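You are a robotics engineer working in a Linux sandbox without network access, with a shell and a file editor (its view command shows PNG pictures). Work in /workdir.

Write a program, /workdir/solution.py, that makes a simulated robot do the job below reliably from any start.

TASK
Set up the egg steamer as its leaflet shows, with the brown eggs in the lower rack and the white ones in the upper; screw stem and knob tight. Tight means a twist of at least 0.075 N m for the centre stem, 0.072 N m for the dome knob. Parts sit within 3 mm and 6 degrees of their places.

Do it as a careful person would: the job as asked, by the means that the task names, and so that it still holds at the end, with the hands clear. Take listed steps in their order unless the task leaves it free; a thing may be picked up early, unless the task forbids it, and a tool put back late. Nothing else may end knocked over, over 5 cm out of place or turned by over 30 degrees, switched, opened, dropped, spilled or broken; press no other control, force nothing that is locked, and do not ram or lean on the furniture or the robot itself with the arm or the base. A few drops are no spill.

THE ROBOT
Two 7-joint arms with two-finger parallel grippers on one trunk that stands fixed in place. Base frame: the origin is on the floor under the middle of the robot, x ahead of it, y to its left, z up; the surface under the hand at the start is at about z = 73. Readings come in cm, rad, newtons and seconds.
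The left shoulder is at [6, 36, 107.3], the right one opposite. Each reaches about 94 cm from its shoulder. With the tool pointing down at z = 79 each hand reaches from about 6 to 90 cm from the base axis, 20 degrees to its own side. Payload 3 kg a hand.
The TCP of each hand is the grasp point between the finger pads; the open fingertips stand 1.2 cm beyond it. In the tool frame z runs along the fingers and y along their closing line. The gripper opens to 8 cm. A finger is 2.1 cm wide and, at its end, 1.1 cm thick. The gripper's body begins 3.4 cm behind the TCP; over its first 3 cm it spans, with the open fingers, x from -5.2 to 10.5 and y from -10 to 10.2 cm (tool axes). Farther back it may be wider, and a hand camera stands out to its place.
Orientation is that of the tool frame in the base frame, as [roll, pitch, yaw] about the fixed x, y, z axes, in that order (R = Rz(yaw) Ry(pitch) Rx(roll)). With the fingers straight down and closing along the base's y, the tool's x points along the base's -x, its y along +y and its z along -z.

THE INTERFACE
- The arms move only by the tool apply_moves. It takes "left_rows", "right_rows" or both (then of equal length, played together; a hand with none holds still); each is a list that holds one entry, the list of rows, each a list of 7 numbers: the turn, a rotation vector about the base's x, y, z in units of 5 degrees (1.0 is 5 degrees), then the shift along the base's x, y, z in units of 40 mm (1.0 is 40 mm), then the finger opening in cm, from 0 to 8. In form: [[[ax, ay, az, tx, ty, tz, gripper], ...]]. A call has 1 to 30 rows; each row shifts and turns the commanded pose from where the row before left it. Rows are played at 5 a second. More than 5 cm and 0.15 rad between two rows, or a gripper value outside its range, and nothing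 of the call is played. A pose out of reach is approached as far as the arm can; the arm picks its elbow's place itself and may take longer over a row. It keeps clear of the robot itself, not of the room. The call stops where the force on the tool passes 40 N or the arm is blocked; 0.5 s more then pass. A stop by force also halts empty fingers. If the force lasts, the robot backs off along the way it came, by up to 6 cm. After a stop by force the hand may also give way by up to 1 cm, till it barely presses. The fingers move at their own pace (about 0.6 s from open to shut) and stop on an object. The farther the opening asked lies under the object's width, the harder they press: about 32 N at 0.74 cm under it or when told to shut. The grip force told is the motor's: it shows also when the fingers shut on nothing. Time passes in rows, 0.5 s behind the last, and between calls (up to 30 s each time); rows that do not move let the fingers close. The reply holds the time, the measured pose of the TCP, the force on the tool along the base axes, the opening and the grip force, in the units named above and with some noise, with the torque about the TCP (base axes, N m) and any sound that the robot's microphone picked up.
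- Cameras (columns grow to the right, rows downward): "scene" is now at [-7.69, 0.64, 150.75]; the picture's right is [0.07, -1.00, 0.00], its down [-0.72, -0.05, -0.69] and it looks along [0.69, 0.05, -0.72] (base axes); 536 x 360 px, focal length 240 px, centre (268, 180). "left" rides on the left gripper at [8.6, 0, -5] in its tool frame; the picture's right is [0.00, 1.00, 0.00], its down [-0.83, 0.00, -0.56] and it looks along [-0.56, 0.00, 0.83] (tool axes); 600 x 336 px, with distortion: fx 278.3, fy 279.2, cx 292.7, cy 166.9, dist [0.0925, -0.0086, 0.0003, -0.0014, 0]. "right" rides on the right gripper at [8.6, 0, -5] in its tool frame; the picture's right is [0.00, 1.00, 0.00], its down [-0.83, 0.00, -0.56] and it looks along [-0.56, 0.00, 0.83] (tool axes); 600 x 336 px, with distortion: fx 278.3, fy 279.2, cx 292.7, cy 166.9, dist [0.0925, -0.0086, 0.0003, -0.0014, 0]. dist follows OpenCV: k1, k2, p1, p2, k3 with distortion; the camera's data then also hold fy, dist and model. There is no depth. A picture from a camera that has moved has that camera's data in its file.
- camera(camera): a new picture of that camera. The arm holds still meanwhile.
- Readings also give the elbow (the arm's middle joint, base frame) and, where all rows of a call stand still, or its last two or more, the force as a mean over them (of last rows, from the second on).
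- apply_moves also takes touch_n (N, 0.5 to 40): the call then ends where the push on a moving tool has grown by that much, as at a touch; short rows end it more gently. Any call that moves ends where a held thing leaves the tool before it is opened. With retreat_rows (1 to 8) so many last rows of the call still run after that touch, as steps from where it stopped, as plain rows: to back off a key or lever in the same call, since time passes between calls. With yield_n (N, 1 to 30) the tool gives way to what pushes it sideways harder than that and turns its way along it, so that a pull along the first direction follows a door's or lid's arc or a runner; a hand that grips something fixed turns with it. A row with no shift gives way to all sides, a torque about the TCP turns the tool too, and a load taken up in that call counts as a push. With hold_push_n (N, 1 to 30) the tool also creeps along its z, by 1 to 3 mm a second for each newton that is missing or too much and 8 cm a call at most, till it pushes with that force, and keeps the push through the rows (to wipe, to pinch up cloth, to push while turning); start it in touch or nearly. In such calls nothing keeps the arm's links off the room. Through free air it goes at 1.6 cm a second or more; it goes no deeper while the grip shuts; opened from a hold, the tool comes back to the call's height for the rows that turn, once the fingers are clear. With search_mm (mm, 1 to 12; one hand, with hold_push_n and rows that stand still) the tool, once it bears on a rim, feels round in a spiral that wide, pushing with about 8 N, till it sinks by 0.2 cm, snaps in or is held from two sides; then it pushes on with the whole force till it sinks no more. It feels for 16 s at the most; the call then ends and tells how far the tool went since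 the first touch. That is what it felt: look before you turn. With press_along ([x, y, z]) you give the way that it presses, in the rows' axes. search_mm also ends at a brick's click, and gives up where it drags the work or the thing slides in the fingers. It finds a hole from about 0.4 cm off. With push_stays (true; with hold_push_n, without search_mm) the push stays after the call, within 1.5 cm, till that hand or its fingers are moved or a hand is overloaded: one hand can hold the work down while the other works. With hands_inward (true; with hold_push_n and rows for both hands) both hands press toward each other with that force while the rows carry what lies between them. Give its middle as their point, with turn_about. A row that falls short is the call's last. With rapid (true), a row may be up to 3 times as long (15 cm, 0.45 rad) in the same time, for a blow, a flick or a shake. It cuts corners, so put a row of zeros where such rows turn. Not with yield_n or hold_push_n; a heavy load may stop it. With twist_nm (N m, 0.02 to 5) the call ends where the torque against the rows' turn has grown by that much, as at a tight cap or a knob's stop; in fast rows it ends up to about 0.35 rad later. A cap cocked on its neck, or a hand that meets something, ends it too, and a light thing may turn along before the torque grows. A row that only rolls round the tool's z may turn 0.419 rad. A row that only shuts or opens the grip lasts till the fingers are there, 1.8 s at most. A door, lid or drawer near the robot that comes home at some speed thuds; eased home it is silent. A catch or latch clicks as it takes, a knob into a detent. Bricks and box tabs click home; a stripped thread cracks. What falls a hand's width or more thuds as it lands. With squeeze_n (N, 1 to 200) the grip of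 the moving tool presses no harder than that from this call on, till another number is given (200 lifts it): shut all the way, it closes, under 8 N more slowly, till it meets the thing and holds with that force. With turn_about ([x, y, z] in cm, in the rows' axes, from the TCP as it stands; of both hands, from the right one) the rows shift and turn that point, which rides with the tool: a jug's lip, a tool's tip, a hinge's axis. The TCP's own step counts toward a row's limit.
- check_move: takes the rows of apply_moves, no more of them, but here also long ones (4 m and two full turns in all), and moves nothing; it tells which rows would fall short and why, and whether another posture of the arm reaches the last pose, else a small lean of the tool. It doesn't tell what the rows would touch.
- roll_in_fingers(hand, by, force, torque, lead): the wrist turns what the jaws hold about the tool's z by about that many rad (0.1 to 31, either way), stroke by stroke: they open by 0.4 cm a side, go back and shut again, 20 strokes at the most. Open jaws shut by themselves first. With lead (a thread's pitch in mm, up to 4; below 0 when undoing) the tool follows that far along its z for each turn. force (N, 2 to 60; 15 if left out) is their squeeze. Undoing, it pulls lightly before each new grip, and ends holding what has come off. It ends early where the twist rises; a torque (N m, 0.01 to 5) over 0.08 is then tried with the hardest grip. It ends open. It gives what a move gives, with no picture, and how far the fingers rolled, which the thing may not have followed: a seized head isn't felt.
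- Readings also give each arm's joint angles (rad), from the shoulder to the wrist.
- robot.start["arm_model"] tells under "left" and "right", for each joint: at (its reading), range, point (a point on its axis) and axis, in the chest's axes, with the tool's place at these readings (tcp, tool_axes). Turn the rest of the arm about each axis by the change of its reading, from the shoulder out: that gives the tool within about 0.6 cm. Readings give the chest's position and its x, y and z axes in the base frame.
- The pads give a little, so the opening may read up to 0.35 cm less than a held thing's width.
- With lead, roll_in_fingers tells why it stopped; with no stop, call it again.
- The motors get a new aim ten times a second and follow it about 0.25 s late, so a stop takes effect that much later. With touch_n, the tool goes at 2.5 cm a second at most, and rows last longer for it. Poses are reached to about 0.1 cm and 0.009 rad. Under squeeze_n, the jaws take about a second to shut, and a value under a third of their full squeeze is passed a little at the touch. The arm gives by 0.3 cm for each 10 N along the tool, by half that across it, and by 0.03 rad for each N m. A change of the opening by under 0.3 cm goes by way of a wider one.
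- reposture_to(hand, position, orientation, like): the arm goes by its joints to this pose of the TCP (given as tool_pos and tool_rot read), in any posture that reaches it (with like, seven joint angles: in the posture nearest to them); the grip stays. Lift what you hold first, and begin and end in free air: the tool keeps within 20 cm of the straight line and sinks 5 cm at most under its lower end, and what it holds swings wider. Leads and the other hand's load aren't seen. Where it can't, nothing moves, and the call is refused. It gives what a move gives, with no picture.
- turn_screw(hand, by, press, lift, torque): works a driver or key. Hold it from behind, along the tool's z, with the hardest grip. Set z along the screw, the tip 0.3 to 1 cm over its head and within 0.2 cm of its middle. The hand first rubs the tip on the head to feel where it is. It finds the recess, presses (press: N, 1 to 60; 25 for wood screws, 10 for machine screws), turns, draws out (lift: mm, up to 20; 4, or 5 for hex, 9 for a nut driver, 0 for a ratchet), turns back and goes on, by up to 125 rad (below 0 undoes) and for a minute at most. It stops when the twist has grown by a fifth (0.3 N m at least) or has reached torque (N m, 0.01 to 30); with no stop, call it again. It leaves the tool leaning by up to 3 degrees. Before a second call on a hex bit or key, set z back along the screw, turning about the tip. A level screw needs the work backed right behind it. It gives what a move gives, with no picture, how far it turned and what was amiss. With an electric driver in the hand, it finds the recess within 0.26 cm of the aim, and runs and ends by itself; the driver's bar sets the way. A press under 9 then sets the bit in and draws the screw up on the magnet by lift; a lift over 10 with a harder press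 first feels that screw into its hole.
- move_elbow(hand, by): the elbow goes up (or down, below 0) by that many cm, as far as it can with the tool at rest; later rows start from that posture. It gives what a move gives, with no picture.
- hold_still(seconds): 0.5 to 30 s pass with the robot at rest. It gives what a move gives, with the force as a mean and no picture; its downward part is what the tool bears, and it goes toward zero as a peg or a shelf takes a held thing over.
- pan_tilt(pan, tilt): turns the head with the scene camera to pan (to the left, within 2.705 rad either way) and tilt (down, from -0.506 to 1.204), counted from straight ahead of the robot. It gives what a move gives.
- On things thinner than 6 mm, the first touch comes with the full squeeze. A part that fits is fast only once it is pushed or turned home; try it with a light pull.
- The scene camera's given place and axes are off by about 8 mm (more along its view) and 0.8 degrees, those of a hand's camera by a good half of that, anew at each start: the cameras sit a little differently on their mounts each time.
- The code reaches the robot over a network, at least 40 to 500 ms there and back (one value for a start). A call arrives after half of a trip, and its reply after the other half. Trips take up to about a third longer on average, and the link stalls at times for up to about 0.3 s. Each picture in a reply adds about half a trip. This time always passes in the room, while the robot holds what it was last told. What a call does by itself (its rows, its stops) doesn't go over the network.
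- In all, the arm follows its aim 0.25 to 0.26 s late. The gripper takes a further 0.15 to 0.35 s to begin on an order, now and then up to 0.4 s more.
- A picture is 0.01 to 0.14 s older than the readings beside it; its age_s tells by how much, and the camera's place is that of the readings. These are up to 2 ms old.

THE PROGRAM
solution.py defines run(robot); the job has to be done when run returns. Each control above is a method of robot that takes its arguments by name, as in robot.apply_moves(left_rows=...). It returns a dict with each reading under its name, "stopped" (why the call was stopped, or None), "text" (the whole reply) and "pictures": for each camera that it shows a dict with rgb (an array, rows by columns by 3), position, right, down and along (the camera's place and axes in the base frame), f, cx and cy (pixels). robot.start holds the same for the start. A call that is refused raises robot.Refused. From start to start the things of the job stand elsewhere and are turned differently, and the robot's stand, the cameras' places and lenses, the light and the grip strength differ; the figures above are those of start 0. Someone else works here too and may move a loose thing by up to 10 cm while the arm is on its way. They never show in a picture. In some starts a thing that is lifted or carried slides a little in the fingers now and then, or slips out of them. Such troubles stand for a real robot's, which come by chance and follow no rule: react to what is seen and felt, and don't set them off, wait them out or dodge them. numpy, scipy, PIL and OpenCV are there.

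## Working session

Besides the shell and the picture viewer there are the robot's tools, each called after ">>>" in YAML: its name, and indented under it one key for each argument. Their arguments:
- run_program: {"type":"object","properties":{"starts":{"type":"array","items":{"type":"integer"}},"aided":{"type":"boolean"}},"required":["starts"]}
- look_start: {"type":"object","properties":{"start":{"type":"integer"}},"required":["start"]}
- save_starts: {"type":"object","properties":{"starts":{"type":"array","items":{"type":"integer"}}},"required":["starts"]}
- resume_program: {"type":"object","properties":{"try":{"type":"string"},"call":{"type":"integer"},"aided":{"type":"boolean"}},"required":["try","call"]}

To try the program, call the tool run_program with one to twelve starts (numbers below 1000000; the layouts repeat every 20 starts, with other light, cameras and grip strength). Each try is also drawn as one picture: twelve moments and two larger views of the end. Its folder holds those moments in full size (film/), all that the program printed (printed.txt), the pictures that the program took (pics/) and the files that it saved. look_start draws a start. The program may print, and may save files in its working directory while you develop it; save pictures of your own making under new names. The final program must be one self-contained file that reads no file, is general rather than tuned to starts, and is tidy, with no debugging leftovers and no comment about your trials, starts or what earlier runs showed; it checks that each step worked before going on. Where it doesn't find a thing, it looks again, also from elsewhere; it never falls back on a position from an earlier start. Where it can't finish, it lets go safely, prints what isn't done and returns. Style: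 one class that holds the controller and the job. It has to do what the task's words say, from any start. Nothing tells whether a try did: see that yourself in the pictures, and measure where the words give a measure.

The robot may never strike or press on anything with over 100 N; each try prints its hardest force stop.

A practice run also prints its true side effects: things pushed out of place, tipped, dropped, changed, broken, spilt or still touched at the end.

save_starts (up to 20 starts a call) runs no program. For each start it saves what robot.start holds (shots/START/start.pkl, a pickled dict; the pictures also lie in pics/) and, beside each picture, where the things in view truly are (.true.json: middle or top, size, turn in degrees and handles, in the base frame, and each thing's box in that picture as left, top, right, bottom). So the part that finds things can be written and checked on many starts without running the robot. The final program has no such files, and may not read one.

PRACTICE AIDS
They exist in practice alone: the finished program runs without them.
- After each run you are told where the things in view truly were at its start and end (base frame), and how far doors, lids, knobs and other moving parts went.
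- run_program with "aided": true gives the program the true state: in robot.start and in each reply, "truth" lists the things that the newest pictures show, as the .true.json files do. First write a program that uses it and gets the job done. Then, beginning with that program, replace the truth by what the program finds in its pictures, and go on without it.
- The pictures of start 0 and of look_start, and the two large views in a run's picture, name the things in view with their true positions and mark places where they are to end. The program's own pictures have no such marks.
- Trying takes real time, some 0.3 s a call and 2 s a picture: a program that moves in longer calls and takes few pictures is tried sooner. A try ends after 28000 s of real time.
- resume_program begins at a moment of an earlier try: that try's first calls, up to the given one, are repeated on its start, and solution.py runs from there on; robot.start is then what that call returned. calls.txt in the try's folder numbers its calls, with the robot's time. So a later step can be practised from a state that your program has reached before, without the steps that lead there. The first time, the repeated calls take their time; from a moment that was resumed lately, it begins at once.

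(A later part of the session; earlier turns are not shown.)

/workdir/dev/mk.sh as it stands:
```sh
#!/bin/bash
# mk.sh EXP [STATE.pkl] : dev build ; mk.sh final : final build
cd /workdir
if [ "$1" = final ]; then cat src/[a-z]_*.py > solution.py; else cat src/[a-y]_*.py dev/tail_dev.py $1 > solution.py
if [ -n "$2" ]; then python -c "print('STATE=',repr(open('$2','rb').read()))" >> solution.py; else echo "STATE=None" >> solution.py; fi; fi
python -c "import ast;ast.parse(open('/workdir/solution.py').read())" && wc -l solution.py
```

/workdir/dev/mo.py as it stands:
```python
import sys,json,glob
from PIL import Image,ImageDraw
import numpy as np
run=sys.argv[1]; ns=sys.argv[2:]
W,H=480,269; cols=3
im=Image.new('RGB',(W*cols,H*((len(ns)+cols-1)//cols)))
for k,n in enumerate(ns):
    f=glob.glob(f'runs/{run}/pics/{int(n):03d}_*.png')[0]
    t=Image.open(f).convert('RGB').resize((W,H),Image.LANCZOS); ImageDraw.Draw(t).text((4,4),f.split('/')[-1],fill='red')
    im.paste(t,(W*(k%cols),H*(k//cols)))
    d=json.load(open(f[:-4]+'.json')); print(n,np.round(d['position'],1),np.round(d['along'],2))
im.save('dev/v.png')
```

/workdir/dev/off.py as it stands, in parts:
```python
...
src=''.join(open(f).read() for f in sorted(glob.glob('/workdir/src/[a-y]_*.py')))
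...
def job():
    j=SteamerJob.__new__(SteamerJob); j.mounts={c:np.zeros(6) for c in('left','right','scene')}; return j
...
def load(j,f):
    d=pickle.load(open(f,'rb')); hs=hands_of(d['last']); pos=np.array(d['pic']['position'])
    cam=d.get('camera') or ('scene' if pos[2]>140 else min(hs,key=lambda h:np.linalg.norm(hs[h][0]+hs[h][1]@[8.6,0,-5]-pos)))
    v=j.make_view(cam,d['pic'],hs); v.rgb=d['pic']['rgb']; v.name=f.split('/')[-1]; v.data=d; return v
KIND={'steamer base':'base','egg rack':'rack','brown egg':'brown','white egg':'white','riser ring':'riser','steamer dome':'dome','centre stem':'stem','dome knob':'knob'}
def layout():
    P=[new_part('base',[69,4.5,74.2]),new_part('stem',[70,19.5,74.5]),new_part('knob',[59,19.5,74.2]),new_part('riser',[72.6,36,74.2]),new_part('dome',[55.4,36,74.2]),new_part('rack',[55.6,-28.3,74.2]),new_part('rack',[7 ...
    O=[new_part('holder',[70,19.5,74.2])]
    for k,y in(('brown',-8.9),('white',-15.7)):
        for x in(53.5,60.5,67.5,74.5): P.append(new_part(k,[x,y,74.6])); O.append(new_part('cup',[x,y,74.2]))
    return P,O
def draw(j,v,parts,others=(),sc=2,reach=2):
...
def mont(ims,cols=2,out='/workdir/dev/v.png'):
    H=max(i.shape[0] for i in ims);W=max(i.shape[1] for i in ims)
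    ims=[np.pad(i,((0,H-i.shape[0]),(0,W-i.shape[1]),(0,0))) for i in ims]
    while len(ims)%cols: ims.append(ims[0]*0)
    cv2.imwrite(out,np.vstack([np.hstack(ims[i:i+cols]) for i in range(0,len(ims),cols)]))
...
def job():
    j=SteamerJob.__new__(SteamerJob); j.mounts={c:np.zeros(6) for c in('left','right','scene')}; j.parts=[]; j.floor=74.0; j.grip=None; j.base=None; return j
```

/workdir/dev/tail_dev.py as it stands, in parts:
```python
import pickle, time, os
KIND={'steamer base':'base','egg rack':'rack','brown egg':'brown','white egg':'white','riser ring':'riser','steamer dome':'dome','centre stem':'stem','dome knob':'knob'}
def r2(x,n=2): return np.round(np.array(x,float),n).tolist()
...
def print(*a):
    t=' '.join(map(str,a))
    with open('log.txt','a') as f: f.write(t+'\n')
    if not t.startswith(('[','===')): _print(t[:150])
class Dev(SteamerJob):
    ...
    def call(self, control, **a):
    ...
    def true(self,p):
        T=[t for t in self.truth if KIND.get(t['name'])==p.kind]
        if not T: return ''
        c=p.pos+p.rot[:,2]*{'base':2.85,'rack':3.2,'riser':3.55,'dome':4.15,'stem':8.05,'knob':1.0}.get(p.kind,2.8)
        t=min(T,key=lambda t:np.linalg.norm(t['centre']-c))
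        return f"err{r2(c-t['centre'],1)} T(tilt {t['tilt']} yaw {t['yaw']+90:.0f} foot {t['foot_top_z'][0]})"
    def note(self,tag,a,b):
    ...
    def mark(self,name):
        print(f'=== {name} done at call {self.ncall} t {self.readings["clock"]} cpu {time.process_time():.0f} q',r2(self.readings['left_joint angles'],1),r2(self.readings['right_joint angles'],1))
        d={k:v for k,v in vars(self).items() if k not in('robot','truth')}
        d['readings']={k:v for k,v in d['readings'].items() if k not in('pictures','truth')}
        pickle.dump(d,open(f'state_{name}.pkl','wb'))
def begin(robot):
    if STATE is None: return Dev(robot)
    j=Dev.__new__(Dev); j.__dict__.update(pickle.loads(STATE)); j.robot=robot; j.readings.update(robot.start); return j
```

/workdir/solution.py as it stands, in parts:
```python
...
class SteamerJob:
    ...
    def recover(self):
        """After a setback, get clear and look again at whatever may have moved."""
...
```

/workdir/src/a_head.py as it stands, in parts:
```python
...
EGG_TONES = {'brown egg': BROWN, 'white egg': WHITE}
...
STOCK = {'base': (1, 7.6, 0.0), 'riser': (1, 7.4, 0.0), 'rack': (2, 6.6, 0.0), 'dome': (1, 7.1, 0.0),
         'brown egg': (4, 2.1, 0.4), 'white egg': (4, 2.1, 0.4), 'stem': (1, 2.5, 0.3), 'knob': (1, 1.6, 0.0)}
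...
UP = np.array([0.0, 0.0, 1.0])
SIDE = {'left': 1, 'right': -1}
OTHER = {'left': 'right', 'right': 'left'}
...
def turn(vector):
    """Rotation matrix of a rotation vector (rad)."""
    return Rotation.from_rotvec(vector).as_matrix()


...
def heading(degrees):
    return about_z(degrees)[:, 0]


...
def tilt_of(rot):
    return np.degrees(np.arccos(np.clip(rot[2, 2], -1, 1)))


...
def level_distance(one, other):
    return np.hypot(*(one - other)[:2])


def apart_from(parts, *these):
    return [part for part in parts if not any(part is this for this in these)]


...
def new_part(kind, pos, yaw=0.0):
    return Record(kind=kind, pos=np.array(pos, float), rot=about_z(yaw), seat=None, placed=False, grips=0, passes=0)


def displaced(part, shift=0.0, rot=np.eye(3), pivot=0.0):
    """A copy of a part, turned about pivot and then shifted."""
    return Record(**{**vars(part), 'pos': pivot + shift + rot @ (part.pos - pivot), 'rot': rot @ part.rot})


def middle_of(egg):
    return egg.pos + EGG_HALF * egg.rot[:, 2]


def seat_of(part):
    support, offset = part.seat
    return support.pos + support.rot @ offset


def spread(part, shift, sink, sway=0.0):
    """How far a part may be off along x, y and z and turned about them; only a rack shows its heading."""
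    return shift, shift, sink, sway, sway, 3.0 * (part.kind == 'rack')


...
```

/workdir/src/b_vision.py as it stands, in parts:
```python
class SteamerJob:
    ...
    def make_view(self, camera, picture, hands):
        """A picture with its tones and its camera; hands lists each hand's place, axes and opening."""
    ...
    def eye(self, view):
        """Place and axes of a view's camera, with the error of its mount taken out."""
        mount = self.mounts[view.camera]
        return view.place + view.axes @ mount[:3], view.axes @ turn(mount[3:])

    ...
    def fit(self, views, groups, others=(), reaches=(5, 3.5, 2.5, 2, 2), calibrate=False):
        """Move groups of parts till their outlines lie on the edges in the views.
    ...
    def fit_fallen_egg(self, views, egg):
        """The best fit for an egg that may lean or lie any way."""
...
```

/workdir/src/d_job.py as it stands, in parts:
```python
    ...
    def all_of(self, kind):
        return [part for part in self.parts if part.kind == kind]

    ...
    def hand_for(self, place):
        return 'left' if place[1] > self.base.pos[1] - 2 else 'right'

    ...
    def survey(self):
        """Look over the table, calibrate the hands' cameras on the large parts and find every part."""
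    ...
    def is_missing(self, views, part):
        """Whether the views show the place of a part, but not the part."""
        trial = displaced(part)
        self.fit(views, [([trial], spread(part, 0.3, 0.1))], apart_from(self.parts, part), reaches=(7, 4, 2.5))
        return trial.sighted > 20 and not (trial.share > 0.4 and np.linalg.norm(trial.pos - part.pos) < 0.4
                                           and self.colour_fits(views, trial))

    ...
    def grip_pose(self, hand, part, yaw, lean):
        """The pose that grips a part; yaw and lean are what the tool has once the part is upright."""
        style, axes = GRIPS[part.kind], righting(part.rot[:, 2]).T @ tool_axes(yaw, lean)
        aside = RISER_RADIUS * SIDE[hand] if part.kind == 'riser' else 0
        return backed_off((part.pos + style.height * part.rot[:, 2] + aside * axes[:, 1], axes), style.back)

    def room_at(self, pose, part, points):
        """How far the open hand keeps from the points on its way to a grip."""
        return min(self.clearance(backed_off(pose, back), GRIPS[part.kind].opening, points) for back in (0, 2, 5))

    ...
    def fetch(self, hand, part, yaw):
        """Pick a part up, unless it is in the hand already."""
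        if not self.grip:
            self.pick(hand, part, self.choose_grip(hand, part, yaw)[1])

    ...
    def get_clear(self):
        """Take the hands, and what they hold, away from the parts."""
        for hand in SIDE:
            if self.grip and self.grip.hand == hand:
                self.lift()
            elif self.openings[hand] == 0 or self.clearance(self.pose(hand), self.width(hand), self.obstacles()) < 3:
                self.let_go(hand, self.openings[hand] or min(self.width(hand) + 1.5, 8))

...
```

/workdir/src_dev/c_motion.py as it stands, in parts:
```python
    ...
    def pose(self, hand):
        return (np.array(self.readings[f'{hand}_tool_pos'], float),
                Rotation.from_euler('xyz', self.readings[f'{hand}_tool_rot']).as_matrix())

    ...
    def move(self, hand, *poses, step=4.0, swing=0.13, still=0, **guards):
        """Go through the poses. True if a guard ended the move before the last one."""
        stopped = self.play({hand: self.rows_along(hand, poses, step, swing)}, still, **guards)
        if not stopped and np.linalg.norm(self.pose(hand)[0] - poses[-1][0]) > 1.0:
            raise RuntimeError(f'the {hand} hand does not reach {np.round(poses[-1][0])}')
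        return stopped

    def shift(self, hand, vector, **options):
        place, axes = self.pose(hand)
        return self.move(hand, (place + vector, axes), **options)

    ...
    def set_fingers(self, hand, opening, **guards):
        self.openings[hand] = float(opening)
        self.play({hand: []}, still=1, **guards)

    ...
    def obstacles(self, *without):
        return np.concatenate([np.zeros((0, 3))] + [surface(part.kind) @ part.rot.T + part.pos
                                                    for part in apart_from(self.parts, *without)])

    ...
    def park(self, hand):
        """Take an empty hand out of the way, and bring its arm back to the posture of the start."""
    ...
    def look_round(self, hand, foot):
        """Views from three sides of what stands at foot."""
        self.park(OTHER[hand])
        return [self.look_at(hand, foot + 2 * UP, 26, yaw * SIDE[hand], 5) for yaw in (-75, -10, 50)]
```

```bash
cd /workdir && cat > dev/rec.py <<'E'
exec(open('/workdir/dev/off.py').read())
from PIL import Image
KIND.update({'brown egg':'brown egg','white egg':'white egg'})
CT=Rotation.from_matrix(np.array([[0,1,0],[-0.829,0,-0.559],[-0.559,0,0.829]]).T).as_matrix()
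def pic(j,run,n,opening=8):
    f=glob.glob(f'/workdir/runs/{run}/pics/{n:03d}_*.png')[0]; d=json.load(open(f[:-4]+'.json')); d['rgb']=np.array(Image.open(f).convert('RGB'))
    cam=f.split('_')[-1][:-4]
    A=Rotation.from_matrix(np.array([d['right'],d['down'],d['along']]).T).as_matrix()@CT.T
    v=j.make_view(cam,d,{cam:(np.array(d['position'])-A@[8.6,0,-5],A,opening)}); v.rgb=d['rgb']; v.name=f.split('/')[-1]; return v
def surveyed(run):
    j=job(); ns=sorted(int(f.split('/')[-1][:3]) for f in glob.glob(f'/workdir/runs/{run}/pics/*.png'))[3:15]
    views=sorted((pic(j,run,n) for n in ns),key=lambda v:v.camera)
    j.sweeps=lambda:iter([views]); j.floor=74.0; j.survey(); del j.sweeps
    return j
E
cat > dev/r1.py <<'E'
exec(open('/workdir/dev/rec.py').read())
run='051_start70'; j=surveyed(run); pickle.dump(vars(j),open('/workdir/dev/j70.pkl','wb'))
print(j.floor,j.base.pos)
W=sorted(j.all_of('white egg'),key=lambda p:p.pos[0]); cups=j.all_of('cup')
ims=[]
for ns in((371,374,376),(393,395,397),(434,436,438)):
    V=[pic(j,run,n) for n in ns]; out=[]
    for e in W[1:]:
        j.parts=cups; t=displaced(e); t.match=0; j.fit(V,[([t],spread(t,.4,.1))],cups,reaches=(4,2.5,2)); s0=t.share
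        b=j.fit_fallen_egg(V,t); j.fit(V,[([b],spread(b,.3,.2,15))],cups); out.append(b)
        print(ns,e.pos,'upright share %.2f'%s0,'-> mid',middle_of(b),'tilt %.1f'%tilt_of(b.rot),'axis',b.rot[:,2],'sh %.2f/%d'%(b.share,b.sighted))
    ims+=[draw(j,v,out,cups,sc=1) for v in V]
mont(ims,3)
E
python dev/r1.py
```

```text
74.2831352470703 [68.971  4.526 74.282]
(371, 374, 376) [ 60.52  -15.723  74.684] upright share 0.70 -> mid [ 60.192 -16.086  77.792] tilt 161.9 axis [ 0.23   0.208 -0.951] sh 0.84/223
(371, 374, 376) [ 67.54  -15.706  74.684] upright share 0.94 -> mid [ 67.529 -15.701  77.486] tilt 1.5 axis [-0.024  0.012  1.   ] sh 0.96/149
(371, 374, 376) [ 74.547 -15.699  74.684] upright share 0.93 -> mid [ 74.535 -15.678  77.469] tilt 2.0 axis [-0.015  0.031  0.999] sh 0.97/122
(393, 395, 397) [ 60.52  -15.723  74.684] upright share 0.56 -> mid [ 60.323 -16.053  77.386] tilt 15.1 axis [-0.196 -0.172  0.965] sh 0.93/161
(393, 395, 397) [ 67.54  -15.706  74.684] upright share 0.94 -> mid [ 67.54  -15.737  77.454] tilt 2.1 axis [0.023 0.03  0.999] sh 0.94/226
(393, 395, 397) [ 74.547 -15.699  74.684] upright share 0.74 -> mid [ 74.563 -16.124  77.395] tilt 14.5 axis [-0.025 -0.249  0.968] sh 0.91/187
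(434, 436, 438) [ 60.52  -15.723  74.684] upright share 0.52 -> mid [ 60.334 -16.064  77.403] tilt 17.0 axis [-0.199 -0.215  0.956] sh 0.96/156
(434, 436, 438) [ 67.54  -15.706  74.684] upright share 0.27 -> mid [ 67.533 -15.674  75.801] tilt 141.8 axis [ 0.557 -0.268 -0.786] sh 0.79/146
(434, 436, 438) [ 74.547 -15.699  74.684] upright share 0.97 -> mid [ 74.541 -15.64   77.476] tilt 1.2 axis [-0.019  0.008  1.   ] sh 0.97/184
```

View /workdir/dev/v.png

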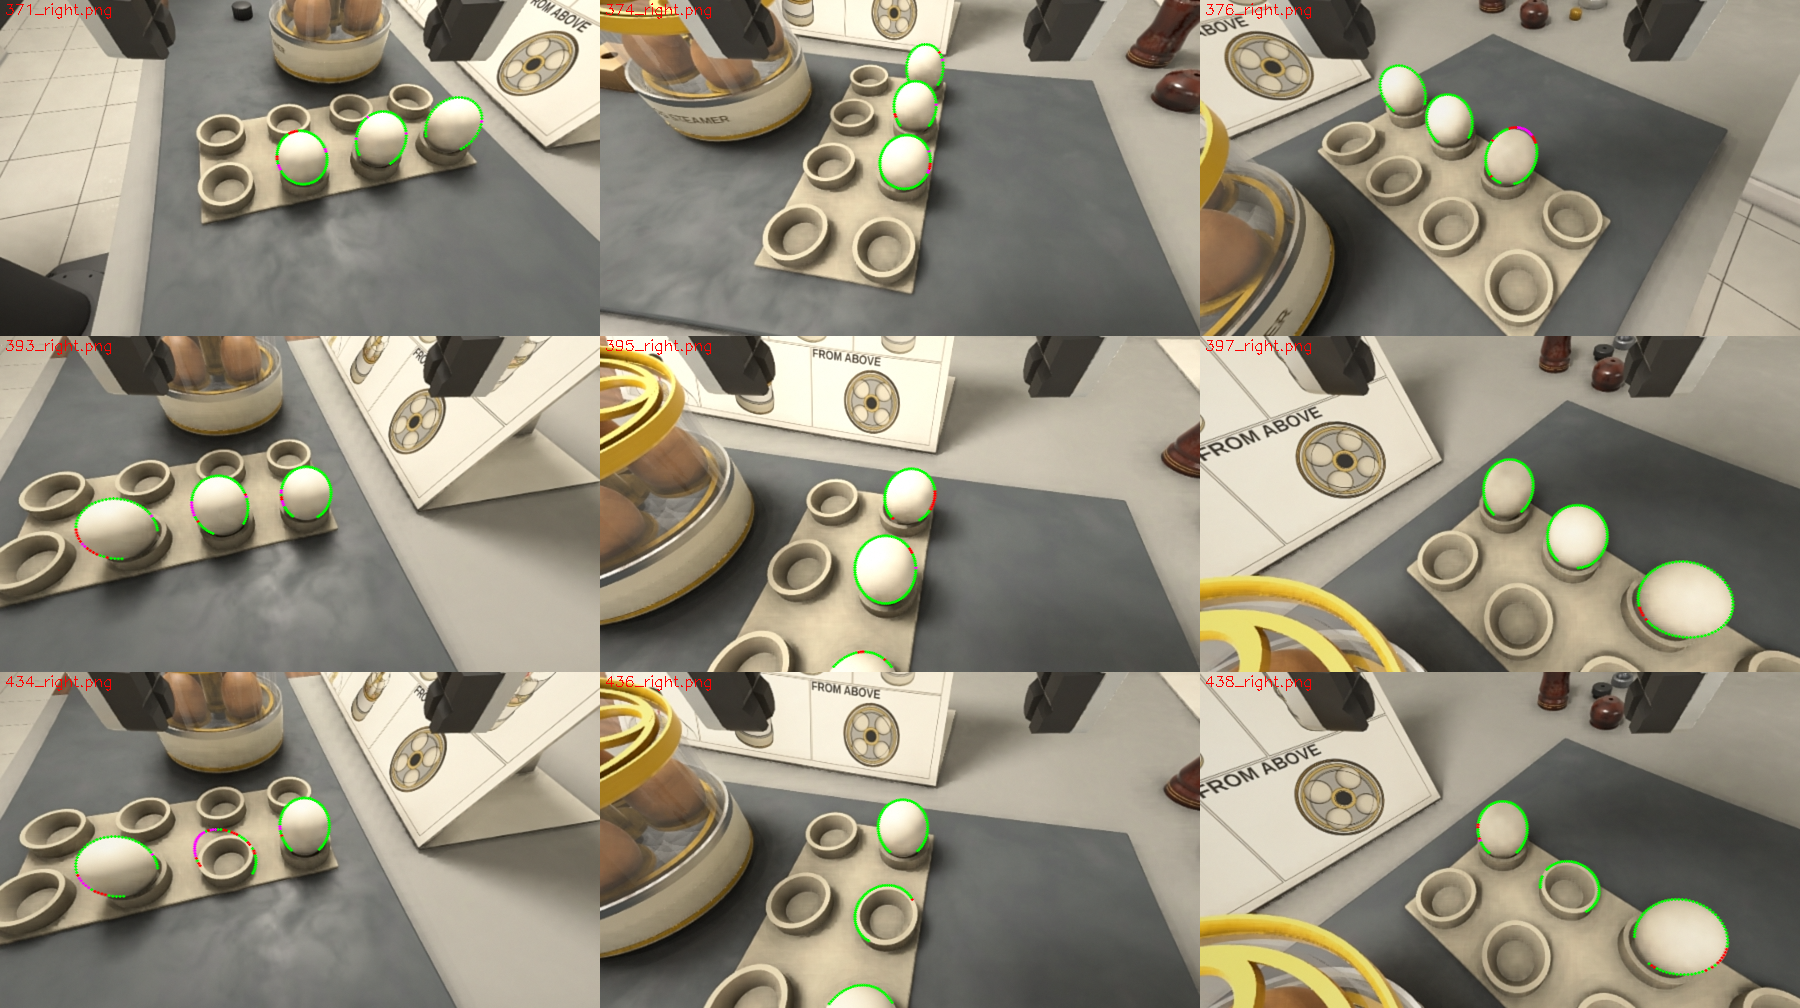

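```bash
cd /workdir && cat > dev/r2.py <<'E'
exec(open('/workdir/dev/rec.py').read())
run='051_start70'; j=job(); vars(j).update(pickle.load(open('/workdir/dev/j70.pkl','rb')))
W=sorted(j.all_of('white egg'),key=lambda p:p.pos[0]); cups=j.all_of('cup')
V=[pic(j,run,n) for n in(371,374,376)]
j.parts=cups+W[2:]
egg=displaced(W[1]); j.fit(V,[([egg],spread(egg,.4,.1))],j.parts,reaches=(4,2.5,2))
def settled(start, rot):
    trial = displaced(start, rot=rot, pivot=middle_of(start))
    j.fit(V, [([trial], spread(egg, 0.6, 0.6, 25))], j.parts, reaches=(9, 6, 4, 2.5, 2))
    return trial
def sh(n,b): print(n,'mid',middle_of(b),'tilt %.1f'%tilt_of(b.rot),b.rot[:,2],'sh %.2f/%d'%(b.share,b.sighted))
sh('upright',egg); sh('from upright',settled(egg,np.eye(3)))
T=[settled(egg,turn(heading(a))) for a in range(0,360,90)]
for t in T: sh('tilted',t); sh('   flipped',settled(t,turn(np.pi*t.rot[:,0])))
egg=j.fit_fallen_egg(V,egg); sh('chosen',egg)
j.parts=cups+[egg,j.base]
hand='right'; cup=min(cups,key=lambda c:level_distance(c.pos,egg.pos))
upright = new_part(egg.kind, cup.pos + STOCK[egg.kind][2] * UP)
board = [[*(egg.pos[:2] + offset), j.floor] for offset in product(range(-18, 19), repeat=2)]
points = np.concatenate([j.obstacles(egg), board])
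def merit(choice):
    poses = [j.grip_pose(hand, part, *choice) for part in (egg, upright)]
    slant = sum(tilt_of(-axes) for _, axes in poses)
    return min(0.5, *(j.room_at(pose, egg, points) for pose in poses)) - slant / 200
c=max(product(range(-90, 91, 10), range(-60, 31, 15)), key=merit)
p=j.grip_pose(hand,egg,*c); print(c,merit(c),'grip',p[0],'tool z',p[1][:,2],'slant',tilt_of(-p[1]),'room',j.room_at(p,egg,points))
E
python dev/r2.py; ls runs/041_start3*/ runs/040_start30 runs/039_start36 | grep -c pkl; grep -h "CASE\|STOOD\|ERR" runs/041*/log.txt
```

```text
upright mid [ 60.17  -16.097  77.435] tilt 0.0 [-0.  0.  1.] sh 0.70/188
from upright mid [ 60.272 -16.015  77.442] tilt 15.6 [-0.202 -0.178  0.963] sh 0.91/194
tilted mid [ 60.233 -15.714  77.541] tilt 69.0 [ 0.004 -0.934  0.358] sh 0.63/229
   flipped mid [ 60.302 -15.809  77.44 ] tilt 111.0 [-0.01   0.934 -0.358] sh 0.47/228
tilted mid [ 60.112 -15.972  77.406] tilt 14.0 [ 0.055 -0.235  0.97 ] sh 0.68/185
   flipped mid [ 60.193 -16.082  77.791] tilt 162.1 [ 0.23   0.204 -0.952] sh 0.85/223
tilted mid [ 60.359 -16.357  77.52 ] tilt 77.8 [-0.214  0.954  0.212] sh 0.50/230
   flipped mid [ 60.322 -16.109  77.602] tilt 101.8 [ 0.309 -0.929 -0.205] sh 0.52/229
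tilted mid [ 60.422 -16.265  77.655] tilt 42.4 [-0.617  0.273  0.738] sh 0.65/231
   flipped mid [ 60.194 -16.079  77.79 ] tilt 162.4 [ 0.233  0.194 -0.953] sh 0.85/223
chosen mid [ 60.193 -16.082  77.791] tilt 162.1 [ 0.23   0.204 -0.952] sh 0.85/223
(20, -15) -1.5411748166134351 grip [ 60.296 -16.067  77.052] tool z [-0.114  0.026  0.993] slant 173.2814634208701 room -0.5997674995090845
194
CASE brown left 22 seen tilt 27 [59.6, -8.6, 74.9] err[0.0, -0.1, 0.1] T(tilt 27 yaw -2 foot 73.4) v 17
STOOD brown tilt 2 err[-0.0, -0.0, 0.2] T(tilt 0 yaw 0 foot 74.6) v 21
CASE white right 35 seen tilt 26 [66.6, -15.6, 74.8] err[-0.0, -0.1, 0.1] T(tilt 29 yaw -7 foot 73.7) v 26
ERR white the white has left the fingers v 27
CASE brown left 22 seen tilt 27 [59.5, -9.1, 74.8] err[-0.0, 0.0, 0.0] T(tilt 29 yaw 11 foot 73.6) v 17
STOOD brown tilt 3 err[0.0, 0.0, 0.1] T(tilt 0 yaw 12 foot 74.6) v 21
CASE white right 35 seen tilt 33 [66.3, -16.1, 74.9] err[-0.1, -0.0, 0.1] T(tilt 36 yaw 1 foot 73.5) v 26
STOOD white tilt 1 err[-0.0, -0.1, 0.0] T(tilt 0 yaw -1 foot 74.6) v 30
ERR brown a pose is out of reach v 31
ERR2 a pose is out of reach
ERR white the hand met something on its way to the white v 32
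```

```bash
cd /workdir
for d in runs/0[2-5]*; do n=$(cat $d/printed.txt 2>/dev/null | grep -c "left the fingers"); if [ "$n" != 0 ]; then echo $d $(grep -c "inject\|drop" $d/solution.py) $(grep -h "left the fingers" $d/printed.txt | sed 's/.*: the //; s/ has left.*//' | tr '\n' ','); fi; done; echo; ls -d runs/0[2-5]* | awk -F'[/_]' '{print $2}' | uniq -c | tr '\n' ' '; echo; cat dev/f7.py; cat dev/f3.py
```

```text
runs/025_start5 0 raise RuntimeError(f'the {self.grip.part.kind},brown,
runs/027_start5 0 SETBACK the dome, raise RuntimeError(f'the {self.grip.part.kind},dome,
runs/035_start31 0 brown,white,
runs/035_start33 0 brown,
runs/035_start37 0 dome,
runs/039_start36 6 brown,
runs/041_start38 6 ERR white the white, raise RuntimeError(f'the {kind},white,
runs/042_start41 6 white,dome,
runs/048_start60 6 brown,
runs/051_start70 6 white egg,white egg,

      1 020       1 021       1 022       1 023       2 024       2 025       1 026       4 027       1 028       1 029       1 030       2 031       2 032       4 033       4 034       8 035       1 036       1 037       1 038       4 039       2 040       2 041       6 042       1 043       1 044       2 045       4 046       6 047       6 048       6 049       1 050       5 051 
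# drop parts from a height, record how they land
rng=np.random.default_rng()
def run(robot):
    j=begin(robot); j.survey()
    order=j.all_of('brown')+j.all_of('white')+j.all_of('knob')+j.all_of('stem')+j.all_of('riser')+j.all_of('rack')[:1]
    for p in order:
        try:
            hand=j.hand_for(p.pos) if p.kind not in EGG_TONES else rng.choice(['left','right']).item()
            j.park(OTHER[hand])
            j.fetch(hand,p,-45*SIDE[hand] if p.kind in EGG_TONES or p.kind=='rack' else -30*SIDE[hand])
            up=rng.uniform(2,15); src=p.pos.copy(); src[2]=j.floor
            j.shift(hand,up*UP,step=3)
            h=p.pos[2]-j.floor; j.grip=None
            j.set_fingers(hand,GRIPS[p.kind].width+0.9); j.call('hold_still',seconds=2)
            j.parts=apart_from(j.parts,p); j.shift(hand,8*UP)
            n=j.n; j.look_round(hand,src)
            T=[t for t in j.truth if KIND.get(t['name'])==p.kind]
            T=[t for t in T if all(np.linalg.norm(np.array(t['centre'][:2])-q.pos[:2])>.8 for q in j.all_of(p.kind))]
            print('DROP',p.kind,'h %.0f'%h,'v',n+1,r2(src[:2],0),[(t['centre'],t['tilt']) for t in T][-2:])
        except RuntimeError as e:
            print('ERR',p.kind,e); j.grip=None; j.get_clear()
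NAMES='survey stem orient rack1 brown riser rack2 white dome knob'.split()
def go(j,upto=99):
    for k,(name,step) in enumerate(j.steps()):
        if k<getattr(j,'next',0) or k>upto: continue
        if not j.attempt(name,step):
            print('GAVE UP',name); break
        j.next=k+1; j.mark(NAMES[k])
    j.wind_up(); print('END',getattr(j,'next',0))
_lift=Dev.lift; _inspect=Dev.inspect
rng=np.random.default_rng()
dropped={}; redo={}
def lift(self):
    k=self.grip.part.kind
    dropped[k]=dropped.get(k,0)+1
    if dropped[k]==1 and not self.is_on_steamer(self.grip.part):
        h=self.grip.hand; up=rng.uniform(1.8,2.5)
        self.shift(h,up*UP,step=0.5)
        self.grip=None
        self.set_fingers(h,GRIPS[k].width+0.9)
        print('INJECT drop',k,up)
        raise RuntimeError('injected drop')
    _lift(self)
def inspect(self,views,part,play=0.0):
    seen=_inspect(self,views,part,play)
    k=part.kind
    if k in('rack','brown','white','dome'):
        if k not in redo and (k not in EGG_TONES or rng.random()<0.4): redo[k]=(part,part.grips)
        if k in redo and redo[k][0] is part and part.grips==redo[k][1]:
            part.placed=False; print('INJECT redo',k,r2(part.pos))
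    return seen
Dev.lift=lift; Dev.inspect=inspect
def run(robot):
    go(begin(robot))
```

```bash
cd /workdir && for d in 035_start31 035_start33 035_start37 039_start36 041_start38 042_start41; do echo "== $d"; f=runs/$d/log.txt; [ -f $f ] || f=runs/$d/printed.txt; grep -B3 -A6 "left the fingers" $f | grep -v "^=== \|there" | cut -c1-210 | head -16; done; ls runs/048_start60/pics | grep png | sed -n 28,48p | tr '\n' ' '
```

```text
== 035_start31
[221 v32 t427] took 0.0 brown  p [74.41, -8.95, 78.19] yaw 70 F [0.1, -0.2, 0.1] Mz 0.0 w 4.12 11.3
   ! 223 apply_moves ['stopped in row 7 (right hand): the held thing left the tool; the commanded pose is now the measured one']
Setback at "put the brown eggs in": the brown has left the fingers
--
[377 v64 t736] took 0.0 white  p [67.38, -15.84, 78.25] yaw 45 F [0.1, -0.8, 0.2] Mz 0.02 w 4.05 11.2
   ! 378 apply_moves ['stopped in row 5 (right hand): the held thing left the tool; the commanded pose is now the measured one']
Setback at "put the white eggs in": the white has left the fingers
[387 v67 t751] found white False [66.97, -15.93, 74.77] tilt 19.7 yaw 2 sh 0.90/176 err[-0.1, 0.1, 0.1] T(tilt 21 yaw -2 foot 73.6) | base [69.15, 4.49, 74.27] err[0.2, -0.0, 0.1] T(tilt 0 yaw 0 foot 74.2)
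== 035_start33
[157 v26 t328] took 0.0 brown  p [53.27, -8.77, 78.27] yaw -50 F [-0.4, -0.6, 1.8] Mz 0.01 w 4.08 8.2
   ! 158 apply_moves ['stopped in row 5 (left hand): the held thing left the tool; the commanded pose is now the measured one']
Setback at "put the brown eggs in": the brown has left the fingers
== 035_start37
[428 v69 t834] took 0.0 dome  p [54.53, 28.22, 82.74] yaw -30 F [0.0, 0.1, -0.6] Mz 0.04 w 2.75 25.0
   ! 430 apply_moves ['heard: thud', 'stopped in row 10 (left hand): the held thing left the tool; the commanded pose is now the measured one']
Setback at "put the dome on": the dome has left the fingers
[439 v72 t850] found dome False [55.28, 29.2, 74.21] tilt 0.0 yaw 0 sh 1.00/139 err[-0.0, -0.0, 0.1] T(tilt 0 yaw 2 foot 74.2) | base [69.2, 4.63, 74.25] err[-0.0, 0.0, 0.1] T(tilt 0 yaw 1 foot 74.2)
[444 v73 t860] took 0.0 dome  p [55.23, 29.15, 82.73] yaw -30 F [-0.5, -1.1, 1.1] Mz -0.08 w 2.72 23.8
[449 v75 t869] load dome d [-0.04, 0.04, -0.0] tilt 0.4 yaw 1 sh 0.85/46 err[-0.1, 0.1, 0.0] T(tilt 0 yaw 2 foot 97.4) | base [69.17, 4.62, 74.26] 0.68
== 039_start36
[191 v42 t333] took 0.0 brown  p [53.45, -8.78, 78.31] yaw -45 F [0.0, 0.0, 0.6] Mz -0.01 w 4.02 7.9
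   ! 193 apply_moves ['heard: thud', 'stopped in row 9 (left hand): the held thing left the tool; the commanded pose is now the measured one']
Setback at "put the brown eggs in": the brown has left the fingers
== 041_start38
[91 v27 t189] took 0.0 white  p [67.96, -15.81, 78.05] yaw 18 F [0.4, 0.4, -1.0] Mz 0.03 w 4.16 9.0
   ! 92 apply_moves ['stopped in row 5 (right hand): the held thing left the tool; the commanded pose is now the measured one']
ERR white the white has left the fingers v 27
== 042_start41
[315 v58 t559] took 0.0 white  p [53.38, -15.54, 78.09] yaw -45 F [-0.3, -1.0, -0.5] Mz -0.04 w 4.08 11.1
   ! 316 apply_moves ['stopped in row 5 (left hand): the held thing left the tool; the commanded pose is now the measured one']
Setback at "put the white eggs in": the white has left the fingers
--
[436 v77 t807] took 0.0 dome  p [55.32, 35.94, 82.75] yaw -30 F [-0.2, 0.5, 0.0] Mz -0.01 w 2.74 25.0
   ! 438 apply_moves ['heard: thud', 'stopped in row 9 (left hand): the held thing left the tool; the commanded pose is now the measured one']
Setback at "put the dome on": the dome has left the fingers
[447 v80 t822] found dome False [55.22, 36.1, 74.22] tilt 0.0 yaw 0 sh 1.00/131 err[-0.1, -0.0, 0.1] T(tilt 0 yaw 0 foot 74.2) | base [69.02, 4.61, 74.31] err[0.0, 0.1, 0.2] T(tilt 0 yaw 0 foot 74.2)
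[452 v81 t832] took 0.0 dome  p [55.24, 36.11, 82.72] yaw -30 F [-1.0, 0.6, 1.1] Mz -0.06 w 2.75 23.5
[457 v83 t841] load dome d [-0.04, -0.04, -0.52] tilt 0.1 yaw 1 sh 0.89/80 err[-0.1, 0.0, 0.0] T(tilt 0 yaw 1 foot 97.0) | base [68.98, 4.47, 74.32] 0.54
144_left.png 160_right.png 161_left.png 165_left.png 174_left.png 186_left.png 199_right.png 201_right.png 203_right.png 207_left.png 215_left.png 219_left.png 232_right.png 242_right.png 255_right.png 268_right.png 270_right.png 272_right.png 276_right.png 286_right.png 297_right.png 
```

```bash
cd /workdir && grep -l check_move dev/*.py | head -3; grep -rh -i -A3 "check_move" runs/0[01]*/printed.txt 2>/dev/null | head -12 | cut -c1-400
python - <<'E'
s=open('/workdir/dev/tail_dev.py').read()
s=s.replace("'brown egg':'brown','white egg':'white'","'brown egg':'brown egg','white egg':'white egg'")
s=s.replace("def begin(robot):","""    def is_missing(self,views,part):
        r=super().is_missing(views,part)
        if r: print(f'[{self.ncall} v{self.n}] missing',part.kind,r2(part.pos),self.true(part))
        return r
    def find_all_again(self,views,spot):
        known=list(self.parts); super().find_all_again(views,spot)
        for p in apart_from(self.parts,*known):
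            if p.kind in STOCK: self.note('found',p.pos,p)
    def shut_on(self,hand,part,squeeze):
        super().shut_on(hand,part,squeeze)
        if not part.placed: self.note('took',0,part.kind)
    def measure_load(self,*a,**k):
        before=Record(**vars(self.grip.part)); super().measure_load(*a,**k); self.note('load',before,(self.grip.part,[0,self.base.share]))
    def inspect(self,views,part,play=0.0):
        r=super().inspect(views,part,play); self.note('inspect',part.pos-seat_of(part),part); return r
    def stand_up(self,egg):
        print('STAND UP',egg.kind,r2(middle_of(egg),1),'tilt %.0f'%tilt_of(egg.rot),self.true(egg),'v',self.n)
        super().stand_up(egg); print('STOOD tilt %.0f'%tilt_of(egg.rot),self.true(egg),'v',self.n)
    def recover(self):
        self.mark('setback%d'%self.ncall); super().recover()
def begin(robot):""")
open('/workdir/dev/tail_dev.py','w').write(s)
E
sed -i "s/'brown egg':'brown','white egg':'white'/'brown egg':'brown egg','white egg':'white egg'/; s/(('brown',-8.9),('white',-15.7))/(('brown egg',-8.9),('white egg',-15.7))/" dev/off.py
cat > dev/g1.py <<'E'
# collect views of fallen eggs with the truth
rng=np.random.default_rng()
def run(robot):
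    j=begin(robot); j.survey()
    print('CM',robot.check_move(left_rows=[[[0,0,0,1,0,0,8]]])['text'][:300])
    print('CM',robot.check_move(left_rows=[[[0,0,0,1,0,0,8],[0,0,0,15,0,0,8]]])['text'][:300])
    print('CM',robot.check_move(left_rows=[[[0,0,35,0,0,0,8]]])['text'][:300])
    print('CM',{k:v for k,v in robot.check_move(left_rows=[[[0,0,0,15,0,0,8]]]).items() if k!='text'})
    for kind in EGG_TONES:
      for p in sorted(j.all_of(kind),key=lambda p:p.pos[0]):
        try:
            hand=rng.choice(['left','right']).item() if kind=='brown egg' else 'right'
            j.park(OTHER[hand]); j.fetch(hand,p,-45*SIDE[hand]); src=np.append(p.pos[:2],j.floor)
            mode=rng.choice(['tilt','drop','drop']).item()
            mid=middle_of(p); place,axes=j.pose(hand)
            if mode=='tilt':
                ang=rng.uniform(10,35); R=turn(np.radians(ang)*heading(rng.uniform(0,360)))
                j.move(hand,(mid+R@(place-mid)+1.5*UP,R@axes)); j.shift(hand,-rng.uniform(1,3)*UP,step=0.3,touch_n=3); how='%.0f'%ang
            else:
                up=rng.uniform(2,10); off=rng.uniform(0.5,2.5)*heading(rng.uniform(0,360))
                j.shift(hand,up*UP,step=3); j.shift(hand,off); how='h%.0f off%s'%(up+2.5,r2(off[:2],1))
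            j.grip=None
            j.set_fingers(hand,5.4); j.call('hold_still',seconds=2)
            j.parts=apart_from(j.parts,p); j.shift(hand,8*UP)
            n=j.n; j.look_round(j.hand_for(src),src)
            T=[t for t in j.truth if KIND.get(t['name'])==p.kind]
            T=[t for t in T if all(np.linalg.norm(np.array(t['centre'][:2])-q.pos[:2])>.8 for q in j.all_of(p.kind))]
            T=sorted(T,key=lambda t:level_distance(np.array(t['centre']),src))[:1]
            print('DROP',p.kind,mode,how,'v',n+1,r2(src[:2],0),[(t['centre'],t['tilt']) for t in T])
            if T: j.parts.append(new_part(p.kind,np.array(T[0]['centre'])-2.8*UP))
        except RuntimeError as e:
            print('ERR',p.kind,e); j.grip=None; j.get_clear()
E
dev/mk.sh dev/g1.py
```

```text
1536 solution.py
```

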